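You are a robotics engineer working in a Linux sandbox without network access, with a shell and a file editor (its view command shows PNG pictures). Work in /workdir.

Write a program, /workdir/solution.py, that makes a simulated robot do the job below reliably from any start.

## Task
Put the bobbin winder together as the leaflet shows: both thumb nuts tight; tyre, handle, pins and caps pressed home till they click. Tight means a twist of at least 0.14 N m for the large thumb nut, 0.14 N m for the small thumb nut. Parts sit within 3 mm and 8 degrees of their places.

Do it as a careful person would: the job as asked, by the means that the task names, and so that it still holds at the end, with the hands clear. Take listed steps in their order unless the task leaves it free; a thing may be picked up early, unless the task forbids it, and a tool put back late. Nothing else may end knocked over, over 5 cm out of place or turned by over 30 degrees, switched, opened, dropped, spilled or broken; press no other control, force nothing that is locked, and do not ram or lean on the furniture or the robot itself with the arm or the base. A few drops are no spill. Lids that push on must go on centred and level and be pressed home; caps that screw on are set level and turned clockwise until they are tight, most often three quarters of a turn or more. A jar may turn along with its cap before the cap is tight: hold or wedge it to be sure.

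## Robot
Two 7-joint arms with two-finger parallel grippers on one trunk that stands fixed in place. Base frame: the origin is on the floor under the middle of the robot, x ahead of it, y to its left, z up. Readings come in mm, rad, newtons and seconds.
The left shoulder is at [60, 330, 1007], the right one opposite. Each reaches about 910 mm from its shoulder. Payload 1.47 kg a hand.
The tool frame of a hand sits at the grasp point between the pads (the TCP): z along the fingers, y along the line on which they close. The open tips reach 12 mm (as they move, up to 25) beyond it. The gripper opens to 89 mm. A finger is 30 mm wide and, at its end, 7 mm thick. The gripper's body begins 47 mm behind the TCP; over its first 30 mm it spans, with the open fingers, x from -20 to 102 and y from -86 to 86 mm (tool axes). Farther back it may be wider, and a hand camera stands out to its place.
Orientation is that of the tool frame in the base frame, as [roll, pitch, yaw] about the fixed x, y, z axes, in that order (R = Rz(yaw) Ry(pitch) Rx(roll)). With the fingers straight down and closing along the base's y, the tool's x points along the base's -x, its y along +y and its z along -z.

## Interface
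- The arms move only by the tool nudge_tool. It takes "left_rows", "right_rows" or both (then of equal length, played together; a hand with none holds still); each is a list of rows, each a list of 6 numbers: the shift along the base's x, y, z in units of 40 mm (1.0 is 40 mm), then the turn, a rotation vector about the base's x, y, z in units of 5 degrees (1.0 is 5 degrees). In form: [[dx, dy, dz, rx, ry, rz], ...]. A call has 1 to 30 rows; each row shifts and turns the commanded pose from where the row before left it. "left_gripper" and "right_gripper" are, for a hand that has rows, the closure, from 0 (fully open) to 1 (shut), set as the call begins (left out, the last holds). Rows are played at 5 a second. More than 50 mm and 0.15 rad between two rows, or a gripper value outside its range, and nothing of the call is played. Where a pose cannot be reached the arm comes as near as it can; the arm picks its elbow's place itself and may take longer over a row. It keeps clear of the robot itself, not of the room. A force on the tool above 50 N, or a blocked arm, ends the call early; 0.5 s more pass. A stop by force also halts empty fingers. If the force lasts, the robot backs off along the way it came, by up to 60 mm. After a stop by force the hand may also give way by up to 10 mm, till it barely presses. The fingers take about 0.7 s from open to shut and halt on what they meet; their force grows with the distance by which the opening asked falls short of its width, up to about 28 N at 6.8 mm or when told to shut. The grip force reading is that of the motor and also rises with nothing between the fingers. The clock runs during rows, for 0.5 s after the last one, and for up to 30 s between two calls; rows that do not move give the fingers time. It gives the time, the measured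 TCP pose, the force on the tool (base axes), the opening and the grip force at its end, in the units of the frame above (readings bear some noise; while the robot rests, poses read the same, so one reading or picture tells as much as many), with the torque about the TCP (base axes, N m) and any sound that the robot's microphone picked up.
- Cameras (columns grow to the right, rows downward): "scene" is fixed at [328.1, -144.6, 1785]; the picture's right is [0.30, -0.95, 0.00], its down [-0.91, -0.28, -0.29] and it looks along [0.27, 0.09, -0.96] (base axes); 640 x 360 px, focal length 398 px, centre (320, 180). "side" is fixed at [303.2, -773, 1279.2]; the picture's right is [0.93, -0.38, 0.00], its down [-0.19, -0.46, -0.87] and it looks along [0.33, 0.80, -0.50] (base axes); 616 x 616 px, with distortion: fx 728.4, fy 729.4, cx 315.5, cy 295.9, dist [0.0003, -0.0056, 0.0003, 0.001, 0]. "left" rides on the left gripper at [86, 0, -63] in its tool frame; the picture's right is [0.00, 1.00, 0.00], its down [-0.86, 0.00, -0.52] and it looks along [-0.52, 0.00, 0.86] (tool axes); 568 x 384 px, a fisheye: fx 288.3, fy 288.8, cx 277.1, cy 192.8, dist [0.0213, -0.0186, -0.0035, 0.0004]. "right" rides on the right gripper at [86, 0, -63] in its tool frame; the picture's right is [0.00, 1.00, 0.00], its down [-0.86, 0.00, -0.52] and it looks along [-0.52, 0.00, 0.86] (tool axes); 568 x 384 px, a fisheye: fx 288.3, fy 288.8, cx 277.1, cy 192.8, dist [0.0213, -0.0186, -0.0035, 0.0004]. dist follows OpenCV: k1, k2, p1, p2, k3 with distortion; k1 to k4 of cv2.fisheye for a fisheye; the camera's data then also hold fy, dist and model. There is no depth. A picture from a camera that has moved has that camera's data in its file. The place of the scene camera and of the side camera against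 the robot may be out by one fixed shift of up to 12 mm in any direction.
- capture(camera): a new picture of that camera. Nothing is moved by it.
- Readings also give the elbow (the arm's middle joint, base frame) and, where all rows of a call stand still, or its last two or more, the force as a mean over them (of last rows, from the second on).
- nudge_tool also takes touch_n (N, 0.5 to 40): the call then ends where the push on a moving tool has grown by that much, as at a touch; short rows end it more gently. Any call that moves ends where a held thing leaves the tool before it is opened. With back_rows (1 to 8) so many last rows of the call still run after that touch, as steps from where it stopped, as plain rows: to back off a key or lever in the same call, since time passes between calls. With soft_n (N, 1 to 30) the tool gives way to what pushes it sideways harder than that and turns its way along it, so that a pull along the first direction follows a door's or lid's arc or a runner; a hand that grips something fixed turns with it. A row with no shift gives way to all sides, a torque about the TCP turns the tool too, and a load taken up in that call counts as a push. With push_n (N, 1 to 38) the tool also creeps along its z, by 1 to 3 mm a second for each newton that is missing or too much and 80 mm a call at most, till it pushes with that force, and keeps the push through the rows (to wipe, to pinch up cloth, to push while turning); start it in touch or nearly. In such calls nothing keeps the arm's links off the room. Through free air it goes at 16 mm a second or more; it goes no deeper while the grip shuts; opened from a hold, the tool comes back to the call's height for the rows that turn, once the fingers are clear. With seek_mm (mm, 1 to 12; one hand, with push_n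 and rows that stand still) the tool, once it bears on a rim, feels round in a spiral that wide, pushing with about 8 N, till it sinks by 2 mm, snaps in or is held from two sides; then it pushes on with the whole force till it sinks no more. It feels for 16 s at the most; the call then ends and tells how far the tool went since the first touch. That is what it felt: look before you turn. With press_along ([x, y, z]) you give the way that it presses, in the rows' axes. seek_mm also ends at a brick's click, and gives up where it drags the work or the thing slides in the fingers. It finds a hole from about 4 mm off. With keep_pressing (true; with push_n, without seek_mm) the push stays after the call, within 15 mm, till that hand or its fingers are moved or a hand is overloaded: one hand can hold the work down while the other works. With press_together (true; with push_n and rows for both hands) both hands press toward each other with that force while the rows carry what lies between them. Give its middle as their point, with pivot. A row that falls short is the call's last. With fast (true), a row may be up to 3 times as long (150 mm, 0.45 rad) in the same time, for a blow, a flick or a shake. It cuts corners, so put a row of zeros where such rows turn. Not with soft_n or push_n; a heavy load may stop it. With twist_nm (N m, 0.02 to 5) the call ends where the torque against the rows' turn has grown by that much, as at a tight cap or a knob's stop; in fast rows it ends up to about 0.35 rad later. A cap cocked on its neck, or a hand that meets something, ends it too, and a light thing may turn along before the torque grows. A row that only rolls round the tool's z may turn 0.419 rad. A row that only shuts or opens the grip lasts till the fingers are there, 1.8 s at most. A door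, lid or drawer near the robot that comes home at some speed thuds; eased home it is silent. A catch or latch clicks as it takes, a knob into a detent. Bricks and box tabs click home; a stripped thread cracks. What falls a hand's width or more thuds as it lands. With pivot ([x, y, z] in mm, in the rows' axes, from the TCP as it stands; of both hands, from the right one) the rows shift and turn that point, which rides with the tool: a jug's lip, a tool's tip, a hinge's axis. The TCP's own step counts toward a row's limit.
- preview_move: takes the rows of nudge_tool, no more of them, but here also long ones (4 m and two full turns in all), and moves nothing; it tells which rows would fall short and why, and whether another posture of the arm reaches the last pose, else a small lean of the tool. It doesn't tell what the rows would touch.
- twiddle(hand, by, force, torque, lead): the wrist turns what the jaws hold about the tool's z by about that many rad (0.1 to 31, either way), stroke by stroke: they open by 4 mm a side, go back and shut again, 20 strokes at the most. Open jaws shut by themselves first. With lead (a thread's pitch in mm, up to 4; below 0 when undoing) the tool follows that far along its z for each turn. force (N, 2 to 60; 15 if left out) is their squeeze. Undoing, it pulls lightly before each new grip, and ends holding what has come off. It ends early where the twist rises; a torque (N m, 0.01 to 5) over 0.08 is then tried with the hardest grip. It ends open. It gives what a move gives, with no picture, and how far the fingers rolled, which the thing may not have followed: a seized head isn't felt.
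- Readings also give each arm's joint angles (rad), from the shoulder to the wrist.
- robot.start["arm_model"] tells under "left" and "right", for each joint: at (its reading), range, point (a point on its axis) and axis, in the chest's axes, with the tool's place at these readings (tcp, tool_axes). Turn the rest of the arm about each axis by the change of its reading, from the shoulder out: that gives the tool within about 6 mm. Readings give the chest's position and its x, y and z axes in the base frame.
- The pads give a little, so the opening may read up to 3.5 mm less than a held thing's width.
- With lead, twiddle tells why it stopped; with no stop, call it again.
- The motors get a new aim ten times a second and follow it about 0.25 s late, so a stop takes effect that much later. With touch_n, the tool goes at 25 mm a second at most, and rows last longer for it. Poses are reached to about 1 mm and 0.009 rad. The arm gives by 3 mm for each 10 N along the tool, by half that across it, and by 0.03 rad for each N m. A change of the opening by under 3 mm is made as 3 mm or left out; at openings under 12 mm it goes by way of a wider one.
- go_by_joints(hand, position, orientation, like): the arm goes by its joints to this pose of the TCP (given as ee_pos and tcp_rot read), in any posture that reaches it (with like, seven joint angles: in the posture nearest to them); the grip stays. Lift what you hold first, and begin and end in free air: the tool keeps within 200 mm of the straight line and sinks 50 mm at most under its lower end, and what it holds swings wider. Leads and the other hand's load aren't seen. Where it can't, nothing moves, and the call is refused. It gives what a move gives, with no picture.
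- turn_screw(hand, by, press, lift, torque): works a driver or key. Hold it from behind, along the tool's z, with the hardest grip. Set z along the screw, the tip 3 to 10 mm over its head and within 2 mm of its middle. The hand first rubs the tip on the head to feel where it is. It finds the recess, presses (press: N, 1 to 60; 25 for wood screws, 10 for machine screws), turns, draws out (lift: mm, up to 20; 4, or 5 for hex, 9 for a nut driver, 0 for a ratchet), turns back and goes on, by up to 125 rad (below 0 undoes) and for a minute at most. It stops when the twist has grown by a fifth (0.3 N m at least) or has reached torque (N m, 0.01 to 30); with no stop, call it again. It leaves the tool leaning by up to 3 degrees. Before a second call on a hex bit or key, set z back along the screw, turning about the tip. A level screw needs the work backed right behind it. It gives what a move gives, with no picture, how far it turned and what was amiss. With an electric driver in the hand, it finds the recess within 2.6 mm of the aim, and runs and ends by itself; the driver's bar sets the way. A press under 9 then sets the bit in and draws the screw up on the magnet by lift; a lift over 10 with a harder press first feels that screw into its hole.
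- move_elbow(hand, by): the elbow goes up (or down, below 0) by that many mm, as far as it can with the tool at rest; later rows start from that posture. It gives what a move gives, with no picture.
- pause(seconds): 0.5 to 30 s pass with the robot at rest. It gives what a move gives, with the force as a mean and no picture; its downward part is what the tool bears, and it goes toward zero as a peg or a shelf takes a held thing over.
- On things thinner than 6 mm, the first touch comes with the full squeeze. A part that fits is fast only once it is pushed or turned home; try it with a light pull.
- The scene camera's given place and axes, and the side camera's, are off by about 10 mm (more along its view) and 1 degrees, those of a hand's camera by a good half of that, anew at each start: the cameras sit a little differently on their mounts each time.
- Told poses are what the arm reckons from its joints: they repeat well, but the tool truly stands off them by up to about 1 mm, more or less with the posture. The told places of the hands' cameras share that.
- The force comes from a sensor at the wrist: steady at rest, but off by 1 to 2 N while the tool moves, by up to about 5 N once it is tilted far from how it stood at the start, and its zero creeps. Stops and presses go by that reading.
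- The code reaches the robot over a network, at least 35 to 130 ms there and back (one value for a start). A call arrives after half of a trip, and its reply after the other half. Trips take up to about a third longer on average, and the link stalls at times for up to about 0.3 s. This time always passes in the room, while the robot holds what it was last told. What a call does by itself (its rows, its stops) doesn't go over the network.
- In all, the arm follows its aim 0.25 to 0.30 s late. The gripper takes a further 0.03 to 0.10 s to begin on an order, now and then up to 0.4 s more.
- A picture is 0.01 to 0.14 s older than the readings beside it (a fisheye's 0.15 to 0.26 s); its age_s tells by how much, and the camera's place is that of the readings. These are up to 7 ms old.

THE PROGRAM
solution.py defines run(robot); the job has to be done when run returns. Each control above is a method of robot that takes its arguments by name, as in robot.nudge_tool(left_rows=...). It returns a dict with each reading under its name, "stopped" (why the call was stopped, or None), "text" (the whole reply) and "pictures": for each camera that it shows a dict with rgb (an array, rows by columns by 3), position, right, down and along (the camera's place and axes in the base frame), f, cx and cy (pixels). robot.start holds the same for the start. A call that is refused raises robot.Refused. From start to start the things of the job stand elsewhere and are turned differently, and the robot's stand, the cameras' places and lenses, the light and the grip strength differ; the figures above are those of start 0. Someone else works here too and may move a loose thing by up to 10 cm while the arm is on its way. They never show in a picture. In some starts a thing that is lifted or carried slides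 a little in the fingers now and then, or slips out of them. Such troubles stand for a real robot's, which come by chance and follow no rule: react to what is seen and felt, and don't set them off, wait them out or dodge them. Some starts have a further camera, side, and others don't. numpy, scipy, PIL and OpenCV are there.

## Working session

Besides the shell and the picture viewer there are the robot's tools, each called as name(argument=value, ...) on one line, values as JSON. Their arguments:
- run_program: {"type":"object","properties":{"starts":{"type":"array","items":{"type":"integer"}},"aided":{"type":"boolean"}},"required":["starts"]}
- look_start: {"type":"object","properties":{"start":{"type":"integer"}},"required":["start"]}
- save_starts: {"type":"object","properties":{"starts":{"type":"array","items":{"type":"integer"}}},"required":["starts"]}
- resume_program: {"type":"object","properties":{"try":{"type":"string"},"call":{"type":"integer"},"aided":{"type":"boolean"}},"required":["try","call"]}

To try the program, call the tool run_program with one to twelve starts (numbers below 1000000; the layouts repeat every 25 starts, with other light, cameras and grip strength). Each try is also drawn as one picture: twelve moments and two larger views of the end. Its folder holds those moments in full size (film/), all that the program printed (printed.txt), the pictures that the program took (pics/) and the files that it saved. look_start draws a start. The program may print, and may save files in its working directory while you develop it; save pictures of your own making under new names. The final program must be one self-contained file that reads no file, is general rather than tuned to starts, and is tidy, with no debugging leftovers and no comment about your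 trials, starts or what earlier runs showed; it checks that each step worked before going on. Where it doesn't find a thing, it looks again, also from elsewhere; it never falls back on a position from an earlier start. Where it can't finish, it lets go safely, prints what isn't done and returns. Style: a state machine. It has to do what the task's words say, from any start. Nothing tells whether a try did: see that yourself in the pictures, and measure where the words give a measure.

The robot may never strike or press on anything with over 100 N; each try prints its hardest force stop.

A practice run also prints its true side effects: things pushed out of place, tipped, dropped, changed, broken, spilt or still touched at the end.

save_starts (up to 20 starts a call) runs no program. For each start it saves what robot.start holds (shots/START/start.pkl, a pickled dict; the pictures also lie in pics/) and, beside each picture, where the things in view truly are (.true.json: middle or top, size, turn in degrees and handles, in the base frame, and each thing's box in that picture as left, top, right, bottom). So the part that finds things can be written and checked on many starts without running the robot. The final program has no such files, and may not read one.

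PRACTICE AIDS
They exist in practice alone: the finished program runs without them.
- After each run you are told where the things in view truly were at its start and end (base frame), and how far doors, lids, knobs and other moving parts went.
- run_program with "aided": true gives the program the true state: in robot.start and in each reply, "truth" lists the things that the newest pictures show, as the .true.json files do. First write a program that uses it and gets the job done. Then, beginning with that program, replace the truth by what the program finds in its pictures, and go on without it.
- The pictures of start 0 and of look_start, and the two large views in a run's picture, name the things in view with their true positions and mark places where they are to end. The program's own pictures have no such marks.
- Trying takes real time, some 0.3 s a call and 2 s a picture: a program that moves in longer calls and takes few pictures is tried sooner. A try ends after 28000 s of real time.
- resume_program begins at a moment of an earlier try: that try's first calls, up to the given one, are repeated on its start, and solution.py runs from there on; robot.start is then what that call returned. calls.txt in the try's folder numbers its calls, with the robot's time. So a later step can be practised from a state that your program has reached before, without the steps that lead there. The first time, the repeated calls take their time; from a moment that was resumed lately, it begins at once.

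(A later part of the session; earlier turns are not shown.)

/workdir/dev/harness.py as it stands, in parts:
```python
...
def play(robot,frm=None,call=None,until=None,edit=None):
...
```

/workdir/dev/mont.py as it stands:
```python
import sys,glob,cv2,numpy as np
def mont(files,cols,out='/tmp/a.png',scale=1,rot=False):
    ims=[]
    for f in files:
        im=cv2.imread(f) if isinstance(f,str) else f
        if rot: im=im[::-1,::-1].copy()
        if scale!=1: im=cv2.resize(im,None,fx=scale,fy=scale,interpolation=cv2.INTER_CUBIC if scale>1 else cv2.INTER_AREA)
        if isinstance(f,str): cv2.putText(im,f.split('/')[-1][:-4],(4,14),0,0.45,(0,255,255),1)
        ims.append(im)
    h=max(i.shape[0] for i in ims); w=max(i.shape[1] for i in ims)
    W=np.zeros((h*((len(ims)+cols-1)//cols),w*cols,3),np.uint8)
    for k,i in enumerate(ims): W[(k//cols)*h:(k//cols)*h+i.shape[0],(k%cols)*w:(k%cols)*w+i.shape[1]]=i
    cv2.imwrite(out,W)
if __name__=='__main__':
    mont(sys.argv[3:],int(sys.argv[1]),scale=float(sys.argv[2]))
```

```bash
cd /workdir && cat src/s80_job.py
```

```text
from s70_plan import *
# ----------------------------------------------------------------------------
# The job, as a state machine
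# ----------------------------------------------------------------------------

# Views for calibrating: shift from the base's middle toward the arm, lean, roll and distance.
CALIBRATION_VIEWS = ((0, 31, 0, 230), (40, 20, 70, 200), (40, 15, 130, 190), (0, 48, 0, 200),
                     (40, 20, -70, 200), (40, 15, -130, 190), (50, 15, 0, 190))
SEAT_SLACK = 1.5        # the hand is planned to stop this far short of the seat
LEAST_TWIST, AMPLE_TWIST = 0.16, 0.2    # N m
LIGHT_PUSH, HELD_PUSH, PUSH = 7.0, 24.0, 37.0
CRANK_SLACK = 3.5
MOST_SETBACKS, MOST_SURVEYS, MOST_LOOKS, MOST_MOVES, MOST_PRESSES, MOST_TURNS = 14, 6, 30, 20, 3, 10    # for each step


class State(Enum):
    CALIBRATE = auto()      # find the base, and from it how each camera sits on its hand
    SURVEY = auto()         # map the table and find the loose parts
    INSPECT = auto()        # look closely at the part that is next
    PLAN = auto()           # choose a grip, or a neighbour that has to go first
    PICK = auto()
    SET_DOWN = auto()       # leave the part on the table, to be gripped anew
    FIT = auto()            # bring the part onto its post
    PRESS = auto()
    SCREW = auto()
    VERIFY = auto()
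    TURN_WHEEL = auto()     # bring the crank to where the leaflet shows it
    RECOVER = auto()
    LEAVE = auto()
    END = auto()


class Job:
    """Each state is the method of the same name, which returns the next state or raises a Setback."""

    def __init__(self, robot):
        self.arms = [Arm(robot, side) for side in ('left', 'right')]
        self.arm = self.arms[0]     # the one that is away from home
        self.room = None
        self.steps = list(LEAFLET)  # still to do
        self.finds = []
        self.errands = []           # finds to be moved aside first
        self.target = self.carry = None
        self.proud = 0.0            # how far the part on its post still is above its seat
        self.felt_home = False
        self.count = Counter()

    def run(self, state=State.CALIBRATE):
        while state is not State.END:
            HOOKS.get('state', lambda *a: 0)(self, state)  #DEV
            try:
                state = getattr(self, state.name.lower())()
            except Exception as setback:
                HOOKS.get('error', lambda *a: 0)(setback)  #DEV
                print(f'Setback in {state.name}: {setback}')
                self.count['setbacks'] += 1
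                beyond = self.count['setbacks'] - MOST_SETBACKS
                state = State.RECOVER if beyond <= 0 else State.LEAVE if beyond <= 3 else State.END
        missing = ', '.join(step.kind.name for step in self.steps)
        print(f'Not done: {missing}.' if missing else 'The bobbin winder is put together.')

    @property
    def step(self):
        return self.steps[0]

    # --- helpers

    def planner(self, body):
        return Planner(self.arms, self.room, body, self.count['misses'])

    def use(self, arm):
        """Gives the table to this arm."""
        if arm is not self.arm:
            self.arm.travel(self.arm.home, self.room)
        self.arm = arm
        return arm

    def spend(self, what, most):
        """Counts an attempt, and tells whether it is still allowed in this step."""
        self.count[what] += 1
        return self.count[what] <= most

    def sort_finds(self):
        """Decides what each find is, and enters the likely ones in the room."""
        identify(self.finds, [step.kind for step in self.steps if step not in self.room.fitted])
        self.room.loose = [find.body for find in self.finds if find.kind or find.best.score > CLEAR_SCORE]

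    def replace_find(self, old, new):
        self.finds = [find for find in self.finds + [new] if find not in (old, None)]
        self.errands = [new if find is old else find for find in self.errands if new or find is not old]
        self.sort_finds()

    def note(self, body):
        """Enters a part that has just been left somewhere."""
        self.replace_find(None, Find({body.kind: Sighting(body, 1.0, 1.0, CLEAR_SCORE)}))

    def track_base(self, view, point):
        """Brings the base to where this view sees it, most exactly at this point; gives the shift there."""
        base = self.room.base
        seen, count = base_in_view(view, base)
        for guess in base_guesses(view, base.p[2])[:2]:
            if guess.rot[:, 0] @ base.rot[:, 0] < 0:
                guess = guess.turned(turn([0, 0, 180]), guess.p)
            other, other_count = base_in_view(view, guess, (9, 5, 3, 2), (3.0, 0.25))
            if other_count > max(count + 12, 45):
                seen, count = other, other_count
        spot = base.into(point)[:2]
        if count >= 45:
            seen = levelled(seen, spot)
            if norm(seen.out([*spot, 0]) - base.out([*spot, 0])) < 2.5:
                seen = base.toward(seen, min((count - 30) / 45, 1))
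            self.room.move_base(Pose(np.r_[seen.p[:2], base.p[2]], seen.rot))
        log('   base', count, self.room.base.p, round(heading(self.room.base.rot[:, 0]), 2))  #DEV
        return self.room.base.out([*spot, 0]) - base.out([*spot, 0])

    def close_views(self, body):
        """Two close views of the body, by the arm that is at work if it is not much the farther one."""
        planner = self.planner(body)
        for arm in sorted(self.arms, key=lambda arm: norm(arm.joints.shoulder - body.centre) - 60 * (arm is self.arm)):
            poses = planner.viewpoints(arm)
            if poses:
                self.use(arm)
                views = []
                for pose in sorted(poses, key=lambda pose: norm(rotvec_of(pose.rot @ arm.pose.rot.T))):
                    arm.travel(pose, self.room, 0)
                    views.append(arm.look())
                return views
        return []

    def hover(self, stance, aside=0):
        """Brings the hand over a body on the base, and gives the stance's pose as the base is seen from there."""
        arm = self.use(stance.arm)
        arm.travel(stance.pose.shifted(UP * (HOVER + self.proud) + aside), self.room, stance.opening)
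        shift = self.track_base(arm.look(), stance.body.centre)
        if norm(shift) > 8:
            raise Setback('the base has been moved')
        return stance.pose.shifted(shift)

    def finishing(self):
        """The state that follows once the part is on its post."""
        return State.SCREW if self.step.finish is Finish.SCREW and not self.felt_home else State.VERIFY

    def step_done(self):
        print(f'Fitted: {self.steps.pop(0).kind.name}')
        self.count.clear()
        self.felt_home, self.proud = False, 0.0
        return State.INSPECT if self.steps else State.LEAVE

    # --- getting to know the place

    def calibrate(self):
        for arm in self.arms:
            if not arm.is_at(arm.home):
                arm.swing(arm.home, arm.joints.posture(arm.home, 0)[0])
            arm.open_to(0)
        for arm in self.arms:
            if not arm.calibrated:
                self.calibrate_camera(self.use(arm))
        return State.SURVEY

    def locate_base(self, arm, heights):
        """Looks for the base from high up, from one place after the other."""
        for ahead, aside in ((620, -200), (620, 50), (470, -200), (470, 50), (560, -400)):
            pose = aimed(arm.joints.shoulder + [ahead, arm.sign * aside, -250], hand_frame(0, 31), 380)
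            arm.swing(pose, arm.joints.posture(pose, 0)[0])
            base = search_base(arm.look(), heights)
            if base:
                return base
        raise Setback('the base is not in sight')

    def calibrate_camera(self, arm):
        base = self.locate_base(arm, arm.joints.shoulder[2] - 250 + np.array([0, -30, 30, -60, 60, -90]))
        room, views = Room(base), []
        for aside, lean, roll, distance in CALIBRATION_VIEWS:
            point = base.p + [0, arm.sign * aside, 0]
            poses = [aimed(point, hand_frame(arm.joints.azimuth(point), lean + more, roll), distance) for more in range(0, 30, 5)]
            poses = [pose.shifted(UP * max(base.p[2] + 100 - pose.p[2], 0)) for pose in poses]
            pose = next((pose for pose in poses if arm.posture(pose, room)[0] is not None), None)
            if pose:
                arm.travel(pose, room)
                views.append(arm.look())
        _, base, trusted = calibrate(views, base)
        if not trusted:
            raise Setback(f'the pictures of the {arm.side} camera do not agree')
        room = Room(faced(base, views))
        arm.mount, base, _ = calibrate(views, room.base, self.feel_height(arm, room))
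        arm.cast = colour_cast([view.correct(arm.mount) for view in views], base)
        log('  calibrated', arm.side, arm.mount, base.p, room.base.p)  #DEV
        if self.room is None:
            self.room = Room(base)
        else:
            gap = self.room.base.p - base.p
            arm.offset = gap if norm(gap) < 4 else gap * UP
            self.room.move_base(base.shifted(arm.offset))
        arm.calibrated = True
        arm.rest()

    def feel_height(self, arm, room):
        """Touches bare places of the base with the finger tips, and gives its height, or None."""
        for spot in ((-38, 15 * arm.sign - 10), (38, -25)):
            point = room.base.out([*spot, 0])
            rot = hand_frame(arm.joints.azimuth(point), 20 if spot[0] > 0 else 15)
            pose = Pose(point - rot @ [-PAD_HALF, 0, tip_reach(0)], rot)
            if arm.posture(pose, room)[0] is not None:
                arm.travel(pose.shifted(UP * HOVER), room)
                arm.descend(pose.shifted(UP * 5), 4, 0)
                if not arm.stopped:
                    arm.shift(-UP * 10, pace=0.5, touch_n=3)
                touched = arm.stopped
                arm.rest()
                height = arm.pose.out(hand_points(arm.width)[0])[:, 2].min()
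                arm.rise(HOVER + 10)
                if touched and abs(height - point[2]) < 4:
                    return height
        return None

    def survey(self):
        if not self.spend('surveys', MOST_SURVEYS):
            return State.LEAVE
        room, views = self.room, []
        if self.finds or room.fitted:
            self.arm.travel(self.arm.home, room)
            base = self.locate_base(self.arm, [room.base.p[2]])
            if base.rot[:, 0] @ room.base.rot[:, 0] < 0:
                base = base.turned(turn([0, 0, 180]), base.p)
            if norm(base.p[:2] - room.base.p[:2]) > 2:
                room.move_base(Pose(np.r_[base.p[:2], room.base.p[2]], base.rot))
        other = self.count['surveys'] % 2 == 0
        for arm in sorted(self.arms, key=lambda arm: arm is not self.arm):
            views += self.sweep_table(self.use(arm), other)
        mosaic = Mosaic(views, room)
        area = map_room(mosaic, room)
        kinds = [step.kind for step in self.steps if step not in room.fitted]
        self.finds = find_parts(views, mosaic, area, room, kinds)
        self.sort_finds()
        HOOKS.get('survey', lambda *a: 0)(self, views)  #DEV
        self.errands = [find for find in self.finds if find.kind and self.will_be_shut_in(find.body)]
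        return State.INSPECT

    def sweep_table(self, arm, other):
        """Views from above of the arm's half of the table; `other` takes them from between the usual places."""
        room, relief, views = self.room, self.room.overview(), []
        for row, aside in enumerate(range(0 if other else 60, 600, 140)):
            for ahead in ((-225, -110, 10) if other else (-170, -50, 70))[::-1 if row % 2 else 1]:
                point = np.array([room.base.p[0] + ahead, room.base.p[1] + arm.sign * aside, room.table])
                pose = aimed(point, hand_frame(arm.joints.azimuth(point) / 2, 31), 200 if other else 220)
                pose = pose.shifted(UP * max(32 - relief.gap(pose.out(arm.cloud(0)), 12), 0))
                if arm.posture(pose, room)[0] is not None:
                    arm.travel(pose, room, 0)
                    views.append(arm.look())
        return views

    def will_be_shut_in(self, body):
        """Whether the parts that go on the base before this one will make it much harder to grip."""
        if norm(body.centre - self.room.base.p) > 280:
            return False
        later = copy.copy(self.room)
        earlier = itertools.takewhile(lambda step: step.kind is not body.kind, LEAFLET)
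        later.fitted = {step: self.room.seat_of(step) for step in earlier}
        cost = Planner(self.arms, later, body).grasp_cost()
        return cost > 6 and cost > Planner(self.arms, self.room, body).grasp_cost() + 2.5

    # --- fetching a part

    def inspect(self):
        kind = self.step.kind
        choices = [find for find in self.finds if find.kind is kind]
        needed = sum(step.kind is kind for step in self.steps)
        if self.felt_home and sum(find.claim(kind) > 0.85 for find in choices) < needed:
            self.room.fitted[self.step] = self.room.seat_of(self.step)
            self.sort_finds()
            return self.step_done()
        self.felt_home = False
        best = max(choices, key=lambda find: find.claim(kind), default=None)
        if best is None or best.trust < 0.3 and self.count['surveys'] < MOST_SURVEYS:
            return State.SURVEY
        self.target = self.look_closely(self.errands[-1] if self.errands else self.rival(best) or best)
        if self.target in self.errands or self.target and self.target.kind is kind and not self.rival(self.target):
            return State.PLAN
        return State.INSPECT if self.spend('looks', MOST_LOOKS) else State.LEAVE

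    def rival(self, find):
        """If this find is doubtful even from near by: another one that might be the part, and has had no close look."""
        kind = self.step.kind
        rivals = [other for other in self.finds if not other.close and other.kind is None and other.claim(kind) > 0.25]
        doubtful = find.close and find.claim(kind) < 0.75
        return max(rivals, key=lambda other: other.claim(kind)) if doubtful and rivals else None

    def look_closely(self, old):
        """Replaces the find by what close views show there, which may be nothing."""
        views = self.close_views(old.body)
        new = find_again(old, views, self.room, [step.kind for step in self.steps])
        HOOKS.get('inspect', lambda *a: 0)(self, old, new, views)  #DEV
        if new:
            sightings = {kind: seen for kind, seen in new.sightings.items() if new.claim(kind) > 0.45}
            new = Find(sightings, close=True, trust=old.trust) if sightings else None
        self.replace_find(old, new)
        if new and new.kind is WHEEL:
            new.body.crank = find_crank(new.body, views, False, range(0, 360, 2))[0]
        return new

    def plan(self):
        if not self.spend('moves', MOST_MOVES):
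            return State.LEAVE
        body = self.target.body
< truncated lines 306-324 >
... body
                and find not in self.errands and not self.count[find.kind]
                and norm(find.body.centre - body.centre) < body.shape.size + find.body.shape.size + 35]
        own = Relief(body.centre, 150, np.inf)
        own.heights[own.cells(body.points())] = body.centre[2]
        gains = {find: 10.0 * np.any(find.body.points()[:, 2] > own.under(find.body.points()) + 3) for find in near}
        cost = planner.grasp_cost() if near else 0
        if cost > 7:
            gains = {find: max(gain, cost - planner.grasp_cost([find.body])) for find, gain in gains.items()}
        worst = max(gains, key=gains.get, default=None)
        if worst is None or gains[worst] < 3:
            return None
        self.count[worst.kind] += 1
        return worst

    def pick(self):
        take = self.carry.take
        arm, body = self.use(take.arm), take.body
        log('  carry %.1f grip %.1f' % (self.carry.cost, take.grip.cost), take, self.carry.put)  #DEV
        arm.travel(take.pose.shifted(UP * HOVER), self.room, take.opening)
        patch = Patch(arm.look(), body.centre, body.shape.size + 10)
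        fit = refine(body.shape, [patch], Fit(body.centre, body.axis), spread=(1.2, 1.2, 0.3), lean=0.5)
        show(patch, body.shape, fit, 'hover'); log('   hover', fit.centre - body.centre, '%.2f %.0f' % (fit.match, fit.evidence))  #DEV
        if fit.match < 0.16 and fit.evidence < -4:
            raise Setback(f'the {body.kind.name} is no longer there')
        shift = (fit.centre - body.centre) * [1, 1, 0] * np.clip(fit.match / 0.15 - 1, 0, 1)
        pose = take.pose.shifted(shift)
        arm.descend(pose, 4)
        if not arm.is_at(pose, 2.5):
            raise Setback(f'the fingers met something on their way to the {body.kind.name}')
        arm.grip(take.grip.width, body.kind.name)
        arm.held = replace(body, centre=body.centre + shift).moved(arm.pose.inverse())
        arm.held.centre[1], arm.held.axis = 0, unit(arm.held.axis * [1, 0, 1])
        self.replace_find(self.target, None)
        arm.rise(HOVER, pace=8)
        on_base = (np.abs(self.room.base.into(self.carry.put.body.centre)[:2]) < BASE_HALF).all()
        return State.FIT if on_base else State.SET_DOWN

    def set_down(self):
        self.lay_down(self.carry.put)
        return State.INSPECT

    def lay_down(self, put):
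        arm = self.arm
        arm.travel(put.pose.shifted(UP * HOVER), self.room)
        arm.descend(put.pose.shifted(-UP * 3), 2.5, 9)
        body = replace(put.body, centre=np.r_[arm.load().centre[:2], put.body.centre[2]])
        if angle(body.axis, UP) < body.shape.tipping:
            body = replace(body, centre=body.centre + UP * (body.shape.height / 2 - body.shape.depth(body.axis)), axis=UP)
        arm.open_to(put.opening)
        self.note(body)
        arm.rise(HOVER)

    # --- mounting it

    def fit(self):
        arm, step = self.arm, self.step
        arm.clicked = False
        for reach in (1.5, 2.8):
            zero = self.line_up()
            if self.thread_on(zero, reach):
                break
        else:
            raise Setback(f'the {step.kind.name} does not go onto its place')
        arm.descend(self.poised(step.seat - 3, False), 4, 9)
        if step.finish is Finish.CLICK:
            arm.bear_down(zero, HELD_PUSH, self.poised(step.seat - 1.5).p[2])
        elif step.finish is Finish.REST and self.foot_height() > step.seat + 2.5:
            arm.bear_down(zero, LIGHT_PUSH, self.poised(step.seat + 1).p[2])
        self.proud = max(self.foot_height() - step.seat, 0)
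        self.felt_home = arm.clicked if step.finish is Finish.CLICK else step.finish is Finish.REST and self.proud < 4
        self.room.fitted[step] = replace(self.room.seat_of(step), crank=arm.load().crank)
        arm.open_to(self.carry.put.opening)
        arm.rise(HOVER)
        return self.finishing()

    def thread_on(self, zero, reach):
        """Dabs the part at its post, then at places round it, and tells whether it has found its way on."""
        arm, entry = self.arm, self.step.entry
        rim = entry
        for offset in [np.zeros(3)] + [reach * level(yaw) for yaw in range(0, 360, 360 // int(4 * reach))]:
            arm.glide_free(self.poised(rim + 3).shifted(offset), pace=5)
            arm.descend(self.poised(entry - 4).shifted(offset), 4, 8)
            rim = max(rim, self.foot_height())
            if arm.stopped:
                arm.bear_down(zero, LIGHT_PUSH, self.poised(entry - 3.5).p[2])
            if arm.clicked or self.foot_height() < max(rim - 3.5, entry - 2.8):
                return True
            arm.shift(UP * (rim + 3 - self.foot_height()), pace=5)
        return False

    def line_up(self):
        """Holds the part over its post, looks at both, and brings it down to just above the entry."""
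        arm, step, room, put = self.arm, self.step, self.room, self.carry.put
        for _ in range(2):
            seat = room.seat_of(step)
            top = max(room.relief(seat.centre, 80).under(seat.points()).max(), room.base.p[2] + step.entry)
            pose = put.pose.shifted(seat.centre - put.body.centre + UP * (top + 14 - seat.foot[2]))
            if norm((pose.p - arm.pose.p)[:2]) < 8 and arm.is_at(pose, 60):
                arm.glide(pose)
            else:
                arm.travel(pose, room)
            view = arm.look()
            if norm(self.track_base(view, seat.centre)) < 8:
                break
        if step.post is CRANK_POST:
            crank, match = find_crank(room.wheel(), [view], False, np.arange(-8, 8.1, 0.5))
            log('   crank', heading(room.wheel().crank), heading(crank), match)  #DEV
            room.wheel().crank = crank if match > 0.25 else room.wheel().crank
        self.look_in_hand(view)
        zero = arm.force
        arm.glide_free(self.poised(top + 8 - room.base.p[2]), pace=5)
        return zero

    def look_in_hand(self, view):
        """Corrects where the part sits between the fingers, also if it has slid."""
        arm, load = self.arm, self.arm.load()
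        patch = Patch(view, load.centre, load.shape.size + 16)
        closing = arm.pose.rot[:, 1]
        was_up = arm.pose.rot @ self.carry.take.pose.rot[2]
        sideways = unit(cross(closing, was_up))
        frame = np.array([sideways, closing, cross(sideways, closing)]).T
        fit = refine(load.shape, [patch], Fit(load.centre, load.axis), spread=(2, 0.7, 0.5), lean=1, frame=frame)
        slid = max((refine(load.shape, [patch], Fit(load.centre - UP * down, load.axis), spread=(1.5, 0.7, 1.5), lean=3,
                           frame=frame) for down in (-3, 0, 3, 6, 9)), key=lambda fit: fit.evidence)
        show(patch, load.shape, fit, 'held'); log('   held', fit.centre - load.centre, '%.1f m %.2f' % (angle(fit.axis, load.axis), fit.match), 'slid', slid.centre - load.centre, '%.1f m %.2f' % (angle(slid.axis, load.axis), slid.match))  #DEV
        if slid.match > fit.match + 0.12:
            fit = slid
        if fit.match > 0.2:
            arm.held = replace(load, centre=fit.centre, axis=fit.axis).moved(arm.pose.inverse())

    def poised(self, height, centred=True):
        """The tool's pose that holds the part upright with its foot this high over the base, by default at its post."""
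        load, seat = self.arm.load(), self.room.seat_of(self.step)
        upright = self.arm.pose.turned(turn_between(load.axis, UP), load.foot)
        return upright.shifted((seat.foot + UP * (height - self.step.seat) - load.foot) * [centred, centred, 1])

    def foot_height(self):
        return self.arm.load().foot[2] - self.room.base.p[2]

    def press(self):
        self.count['presses'] += 1
        seat, seen = self.room.fitted[self.step], self.target.body
        stance = self.planner(seat).press()
        if not stance:
            raise Setback(f'the fingers cannot get at the {seat.kind.name}')
        log('  press', stance)  #DEV
        lean = seen.axis * [1, 1, 0]
        home = self.hover(stance, lean * seat.shape.height).shifted(-UP * PRESS_START)
        arm, anchor = self.arm, home.p
        arm.clicked, zero = False, arm.force
        arm.descend(home.shifted(lean * seat.kind.push_face[0] - UP * 3), 4, self.proud + 8)
        if seat.kind.stem:
            arm.shift(UP * 1.5)
            arm.grip(seat.kind.stem, seat.kind.name)
            closing, anchor = arm.pose.rot[:, 1], None
            arm.shift(np.zeros(3), closing * (rotvec_of(turn_between(seen.axis, UP)) @ closing),
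                      pivot=(seen.foot - arm.pose.p).tolist())
        arm.bear_down(zero, PUSH, home.p[2] - 3, anchor)
        self.felt_home, self.proud = arm.clicked, 0.0
        arm.open_to(stance.opening)
        arm.rise(HOVER)
        return State.VERIFY

    def screw(self):
        step, nut = self.step, self.room.fitted[self.step]
        stance = self.planner(nut).sweep(105)
        if not stance:
            raise Setback(f'the fingers cannot get at the {nut.kind.name}')
        log('  sweep', stance.sweep, stance)  #DEV
        start, arm = self.hover(stance), self.arm
        arm.descend(start.shifted(UP * self.proud), 4)
        feed = step.pitch * stance.sweep / 360
        for stroke in range(int((self.proud + 3 * step.pitch) / feed)):
            for _ in range(2):
                if not arm.is_at(start.shifted(UP * self.proud), 1.0):
                    arm.orbit(start.shifted(UP * self.proud), nut.centre + UP * self.proud)
            zero = arm.force, arm.torque
            arm.grip(stance.grip.width, nut.kind.name)
            arm.shift(-UP * (feed + (stroke < 2)), [0, 0, -stance.sweep], pivot=(nut.centre - arm.pose.p).tolist(), twist_nm=0.12)
            self.proud = max(self.proud - feed, 0)
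            self.felt_home = bool(arm.stopped) and self.tighten(nut, zero)
            arm.open_to(stance.opening)
            if self.felt_home:
                break
        arm.rise(HOVER)
        return State.VERIFY

    def tighten(self, nut, zero):
        """Turns on in small steps till the twist is ample or the fingers only slip, and tells whether the nut is tight."""
        arm, twists = self.arm, [0.0]
        for _ in range(16):
            twists.append((arm.torque - zero[1] + cross(arm.pose.p - nut.centre, arm.force - zero[0]) / 1000)[2])
            log('   twist %.3f' % twists[-1])  #DEV
            if np.mean(twists[-2:]) > AMPLE_TWIST:
                return True
            arm.shift(np.zeros(3), [0, 0, -2], pivot=(nut.centre - arm.pose.p).tolist())
        return np.median(twists[-8:]) > LEAST_TWIST

    def verify(self):
        step, room = self.step, self.room
        seat = room.fitted[step]
        views = self.close_views(seat)
        if not views:
            raise Setback(f'no camera gets near the {seat.kind.name}')
        self.track_base(views[-1], seat.centre)
        if step.post in (WHEEL_POST, CRANK_POST) and room.wheel():
            wheel = room.wheel()
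            crank, match = find_crank(wheel, views, step.post is CRANK_POST, np.arange(0, 360, 1.5))
            log('   crank', wheel.crank is not None and heading(wheel.crank), heading(crank), match)  #DEV
            wheel.crank = crank if match > 0.2 else wheel.crank
            seat.centre = room.seat_of(step).centre
        seen = find_on_post(step, seat, views)
        HOOKS.get('verify', lambda *a: 0)(self, seat, seen, views)  #DEV
        self.proud = max(seen.body.centre[2] - seat.centre[2], 0)
        if seen.match < 0.24 or seen.colour < 0.15 or seen.body.centre[2] < seat.centre[2] - 3:
            del room.fitted[step]
            return State.SURVEY
        if step.finish is Finish.SCREW and not (self.felt_home and self.proud < 3):
            self.felt_home = False
            raise Setback(f'the {step.kind.name} is not tight yet')
        if step.finish is Finish.CLICK and not self.felt_home and self.count['presses'] < MOST_PRESSES:
            self.target = Find({step.kind: seen})
            return State.PRESS
        if self.proud > 3 and not (self.felt_home and step.finish is Finish.CLICK):
            del room.fitted[step]
            self.felt_home = False
            self.count['presses'] = 0
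            self.note(seen.body)
            raise Setback(f'the {step.kind.name} has not gone all the way down')
        if step.post in (WHEEL_POST, CRANK_POST) and room.wheel() and abs(self.crank_error()) > CRANK_SLACK:
            if self.spend('turns', MOST_TURNS):
                return State.TURN_WHEEL
        return self.step_done()

    def crank_error(self):
        return wrap(heading(self.room.wheel().crank) - heading(self.room.base.rot[:, 0]) - CRANK_HEADING)

    def turn_wheel(self):
        wheel, error = self.room.wheel(), self.crank_error()
        stance = self.planner(wheel).sweep(abs(error))
        if not stance:
            self.count['turns'] = MOST_TURNS
            return State.VERIFY
        log('  wheel', error, stance.sweep, stance)  #DEV
        by = -np.clip(error, -stance.sweep, stance.sweep)
        if by > 0:
            stance = replace(stance, pose=stance.pose.turned(turn([0, 0, -stance.sweep]), wheel.centre))
        self.proud = 0.0
        pose, arm = self.hover(stance), self.arm
        arm.descend(pose, 4)
        if not arm.is_at(pose, 2.5):
            raise Setback('the fingers met something on their way to the hub')
        arm.grip(stance.grip.width, 'hub')
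        arm.shift(np.zeros(3), [0, 0, by], pivot=(wheel.centre - arm.pose.p).tolist(), twist_nm=0.5)
        wheel.crank = turn([0, 0, by]) @ wheel.crank
        arm.open_to(stance.opening)
        arm.rise(HOVER)
        return State.VERIFY

    # --- when things go wrong, and at the end

    def let_go(self):
        """Takes the hand up and away, leaves what it holds on the table, and brings the arm home."""
        arm = self.arm
        if arm.gripping and arm.held is None:
            arm.open_to(arm.width + 6)
        if arm.pose.p[2] < arm.home.p[2] - 20:
            arm.shift(UP * 50, pace=10)
        if arm.held is not None:
            self.lay_down(self.planner(arm.held).put_down(arm) or self.carry.take)
        if self.room:
            arm.travel(arm.home, self.room)

    def recover(self):
        self.let_go()
        if not all(arm.calibrated for arm in self.arms):
            return State.CALIBRATE
        if self.target in self.finds:
            self.target.trust /= 2
            self.sort_finds()
        lost, self.arm.lost, seat = self.arm.lost, None, self.room.seat_of(self.step)
        self.count['misses'] += lost is None
        if lost and lost.kind is seat.kind and norm((lost.centre - seat.centre)[:2]) < 12:
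            self.room.fitted[self.step] = seat
            return State.VERIFY
        return self.finishing() if self.step in self.room.fitted else State.INSPECT

    def leave(self):
        self.let_go()
        for arm in self.arms:
            arm.open_to(OPEN)
        return State.END


def run(robot):
    Job(robot).run()
```

```bash
cd /workdir && cat > solution.py <<'E'
import sys; sys.path.insert(0,'/workdir/dev')
from harness import play
def run(robot): play(robot)
E
sed -n 300,328p src/s80_job.py
```

```text
        return new

    def plan(self):
        if not self.spend('moves', MOST_MOVES):
            return State.LEAVE
        body = self.target.body
        planner = self.planner(body)
        hindrance = self.hindrance(planner)
        if hindrance:
            self.errands.append(hindrance)
            return State.INSPECT
        if self.target in self.errands:
            self.errands.remove(self.target)
            self.carry = planner.aside()
            return State.PICK if self.carry else State.INSPECT
        seat = self.room.seat_of(self.step)
        self.carry = planner.first_carry(replace(seat, centre=seat.centre + UP * SEAT_SLACK))
        if not self.carry:
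            raise Setback(f'there is no way to grip the {body.kind.name}')
        return State.PICK

    def hindrance(self, planner):
        """A loose neighbour that lies on the target or keeps the fingers from it, or None."""
        body = planner.body
        near = [find for find in self.finds if find.body in self.room.loose and find.body is not body
                and find not in self.errands and not self.count[find.kind]
                and norm(find.body.centre - body.centre) < body.shape.size + find.body.shape.size + 35]
        own = Relief(body.centre, 150, np.inf)
        own.heights[own.cells(body.points())] = body.centre[2]
```

```bash
cd /workdir && cat src/s60_arm.py
```

```text
from s50_find import *
# ----------------------------------------------------------------------------
# One arm
# ----------------------------------------------------------------------------

CAMERA = np.array([86.0, 0.0, -63.0])
SIGHT = np.array([-0.517, 0.0, 0.856])
LINK_FLOOR = 85.0
STILL = np.zeros(6)
LIFTS = ((0, 0), (25, 25), (25, 0), (0, 25), (50, 50), (50, 0), (0, 50), (80, 80), (120, 120))   # at each end of a way


class Setback(Exception):
    """A move did not work out as planned."""


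class Arm:
    """An arm with its latest readings, its camera, and the part that it holds (in the tool's frame)."""

    def __init__(self, robot, side):
        self.robot, self.side = robot, side
        self.sign = 1 if side == 'left' else -1
        self.joints = Kinematics(robot.start['arm_model'][side], np.array(robot.start['chest position']))
        self.home = Pose(self.joints.shoulder + [340, self.sign * 150, 15], hand_frame(self.sign * 20, 0))
        self.mount = np.zeros(6)
        self.cast = np.zeros(2, np.float32)
        self.offset = np.zeros(3)   # from this arm's own reckoning to the room's
        self.held = self.lost = None
        self.gripping = self.clicked = self.calibrated = False
        self.read(robot.start)

    def read(self, reply):
        def value(name):
            return np.array(reply[f'{self.side}_{name}'], float)

        self.pose = Pose(value('ee_pos') + self.offset, Rotation.from_euler('xyz', value('tcp_rot')).as_matrix())
        self.angles, self.force, self.torque = value('joint angles'), value('wrist_force'), value('torque')
        self.width = float(value('gripper_width'))
        self.stopped = reply.get('stopped')
        self.clicked |= bool(re.search('heard:.*(snap|click)', reply.get('text', '')))

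    def call(self, control, **arguments):
        self.read(getattr(self.robot, control)(**arguments))
        if self.held is not None and (self.width < 3 or 'left the tool' in str(self.stopped)):
            self.lost, self.held = self.load(), None
            raise Setback(f'the {self.lost.kind.name} slipped out of the fingers')

    def play(self, rows, width=None, **options):
        """Plays rows of shifts (mm) and turns (degrees)."""
        options[f'{self.side}_rows'] = (np.array(rows) / [40, 40, 40, 5, 5, 5]).tolist()
        if width is not None:
            options[f'{self.side}_gripper'] = float(np.clip(1 - width / OPEN, 0, 1))
        self.call('nudge_tool', **options)

    def shift(self, by, rotvec=(0, 0, 0), pace=25.0, **options):
        count = int(np.clip(np.ceil(max(norm(by) / pace, norm(rotvec) / 8)), 1, 30))
        self.play([np.r_[by, rotvec] / count] * count, **options)

    def glide(self, pose, **options):
        """Goes to the pose in a straight line."""
        self.shift(pose.p - self.pose.p, rotvec_of(pose.rot @ self.pose.rot.T), **options)

    def orbit(self, pose, hub):
        """Goes to the pose so that the point which ends at the hub goes straight."""
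        pivot = self.pose.rot @ pose.into(hub)
        self.shift(hub - self.pose.p - pivot, rotvec_of(pose.rot @ self.pose.rot.T), pivot=pivot.tolist())

    def descend(self, pose, touch, slow=6.0):
        """Comes down to the pose, the last few millimetres slowly, and stops at a touch."""
        if self.pose.p[2] > pose.p[2] + slow + 1:
            self.glide(pose.shifted(UP * slow), pace=5, touch_n=touch + 2)
            if self.stopped:
                return
        self.glide(pose, pace=1.0, touch_n=touch)

    def bear_down(self, zero, most, floor, anchor=None):
        """Pushes down till a click, this force or this height, and eases off again.

        The outstretched arm yields by about a millimetre for each newton, and outward by a third of that. The tool
        gives way to side forces, so that the push stays straight, or else keeps near the anchor.
        """
        rot, way = self.pose.rot, np.zeros(6)
        inward = -level(self.joints.azimuth(self.pose.p))
        for count in range(30):
            force = self.force - zero
            if self.clicked or force[2] > most or self.pose.p[2] < floor:
                break
            down = 0 if norm(force[:2]) > 2.5 and count % 3 else min(most + 1 - force[2], 4 if force[2] > 1.5 else 2.5)
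            move = 0.3 * force * [1, 1, 0] + down * (0.3 * inward * (force[2] > 1.5) - UP)
            if anchor is not None and force[2] > 3:
                move += np.clip(0.8 * (anchor - self.pose.p), -2, 2) * [1, 1, 0]
            step = np.r_[move, 0.7 * rotvec_of(rot @ self.pose.rot.T)]
            self.shift(step[:3], step[3:], pace=2.5)
            if self.stopped:
                return
            way += step
        share = np.clip((self.force[2] - zero[2]) / max(-way[2], 1), 0, 1)
        if share * way[2] < -1.5:
            self.shift(-share * way[:3], -share * way[3:], pace=6)

    def rise(self, height, pace=12.0):
        """Goes straight up by this much."""
        self.glide_free(self.pose.shifted(UP * height), pace=pace)

    def glide_free(self, pose, **options):
        """Glides through what should be free air."""
        for _ in range(2):
            self.glide(pose, **options)
            if self.is_at(pose, 5) or self.stopped and 'left the tool' not in self.stopped:
                break
        if not self.is_at(pose, 6):
            raise Setback(f'the {self.side} arm fell short: {self.stopped}')

    def swing(self, pose, angles):
        """Goes to the pose by the joints; if the robot declines, by rows along the same way."""
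        try:
            self.call('go_by_joints', hand=self.side, position=(pose.p - self.offset).tolist(), like=angles.tolist(),
                      orientation=Rotation.from_matrix(pose.rot).as_euler('xyz').tolist())
        except self.robot.Refused:
            way = self.joints.way(self.pose, self.angles, angles, 61)
            rows = [np.r_[b.p - a.p, rotvec_of(b.rot @ a.rot.T)] for a, b in zip(way, way[1:])]
            self.play(rows[:30])
            if self.is_at(way[30], 15):
                self.play(rows[30:])
        if self.stopped or not self.is_at(pose, 15):
            raise Setback(f'the {self.side} arm was stopped on its way: {self.stopped}')

    def open_to(self, width):
        self.held, self.gripping = None, False
        if abs(self.width - width) > 1.5:
            self.play([STILL], width)

    def grip(self, width, name):
        """Shuts the jaws on something that should be this wide."""
        self.gripping = True
        self.play([STILL], 0)
        if not width - 5 < self.width < width + 2.5:
            raise Setback(f'the fingers did not get hold of the {name}')

    def rest(self):
        self.call('pause', seconds=0.5)

    def look(self):
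        self.rest()
        picture = self.robot.capture(camera=self.side)['pictures'][self.side]
        picture = {**picture, 'position': picture['position'] + self.offset}
        return View(picture, self.pose, self.width, self.cast).correct(self.mount)

    def is_at(self, pose, within=3.0):
        return norm(pose.p - self.pose.p) < within and norm(rotvec_of(pose.rot @ self.pose.rot.T)) < within

    def load(self):
        """The held part, in the room's frame."""
        return self.held.moved(self.pose)

    def cloud(self, width=None):
        """Points of the hand and of what it holds, in the tool's frame; also those at this other opening."""
        carried = [] if self.held is None else [self.held.points()[::15]]
        return np.concatenate([*hand_points(self.width), *carried, *([] if width is None else hand_points(width))])

    def posture(self, pose, room):
        return self.joints.posture(pose, room.table + LINK_FLOOR)

    def travel(self, pose, room, width=None):
        """Goes to a pose in free air: straight up if need be, across by the joints, and straight down.

        The jaws are set to the width once they are clear of everything.
        """
        relief, cloud, origin = room.overview(), self.cloud(width), self.pose

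        def gap(place):
            return relief.gap(place.out(cloud), 12)

        for rise, fall in LIFTS:
            start, end = (place.shifted(UP * (lift + max(30 - gap(place), 0))) for place, lift in ((origin, rise), (pose, fall)))
            if self._legs(start, self.angles, end, room, gap):
                self.climb(start, room)
                legs = gap(self.pose) > 5 and self._legs(self.pose, self.angles, end, room, gap)
                if legs:
                    break
        else:
            raise Setback(f'the {self.side} arm finds no free way')
        if width is not None:
            self.open_to(width)
        for stop, angles in legs:
            if not self.is_at(stop, 1.5):
                self.swing(stop, angles)
        if not self.is_at(pose, 1.5):
            self.glide_free(pose)

    def climb(self, pose, room):
        """Goes up to the pose; by the joints if the straight way ends at a joint's stop."""
        if not self.is_at(pose):
            self.glide(pose)
        angles = self.posture(pose, room)[0]
        if not self.is_at(pose, 8) and angles is not None and np.abs(angles - self.angles).max() < 0.8:
            self.swing(pose, angles)

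    def _legs(self, start, angles, end, room, gap, splits=2):
        """Stops on a way by the joints that sags little and stays free, or None."""
        goal = self.posture(end, room)[0]
        if goal is None:
            return None
        way = self.joints.way(start, angles, goal, 25)
        sag = min(start.p[2], end.p[2]) - min(place.p[2] for place in way)
        stray = np.linalg.norm([place.p for place in way] - np.linspace(start.p, end.p, len(way)), axis=1).max()
        if sag < 35 and stray < 150 and min(map(gap, way)) > min(20, gap(start) - 1):
            return [(end, goal)]
        middle = Pose(np.r_[(start.p[:2] + end.p[:2] + 2 * way[12].p[:2]) / 4, max(start.p[2], end.p[2]) + 10], way[12].rot)
        for inward in (0, 50) if splits else ():
            stop = middle.shifted(-inward * level(self.joints.azimuth(middle.p)))
            stop = stop.shifted(UP * max(30 - gap(stop), 0))
            first = self._legs(start, angles, stop, room, gap, splits - 1)
            second = first and self._legs(stop, first[-1][1], end, room, gap, splits - 1)
            if second:
                return first + second
        return None


def aimed(point, rot, distance, sight=SIGHT):
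    """The tool's pose that has this point on a line of sight of its camera, by default in the picture's middle."""
    return Pose(point - rot @ (CAMERA + distance * sight), rot)
```

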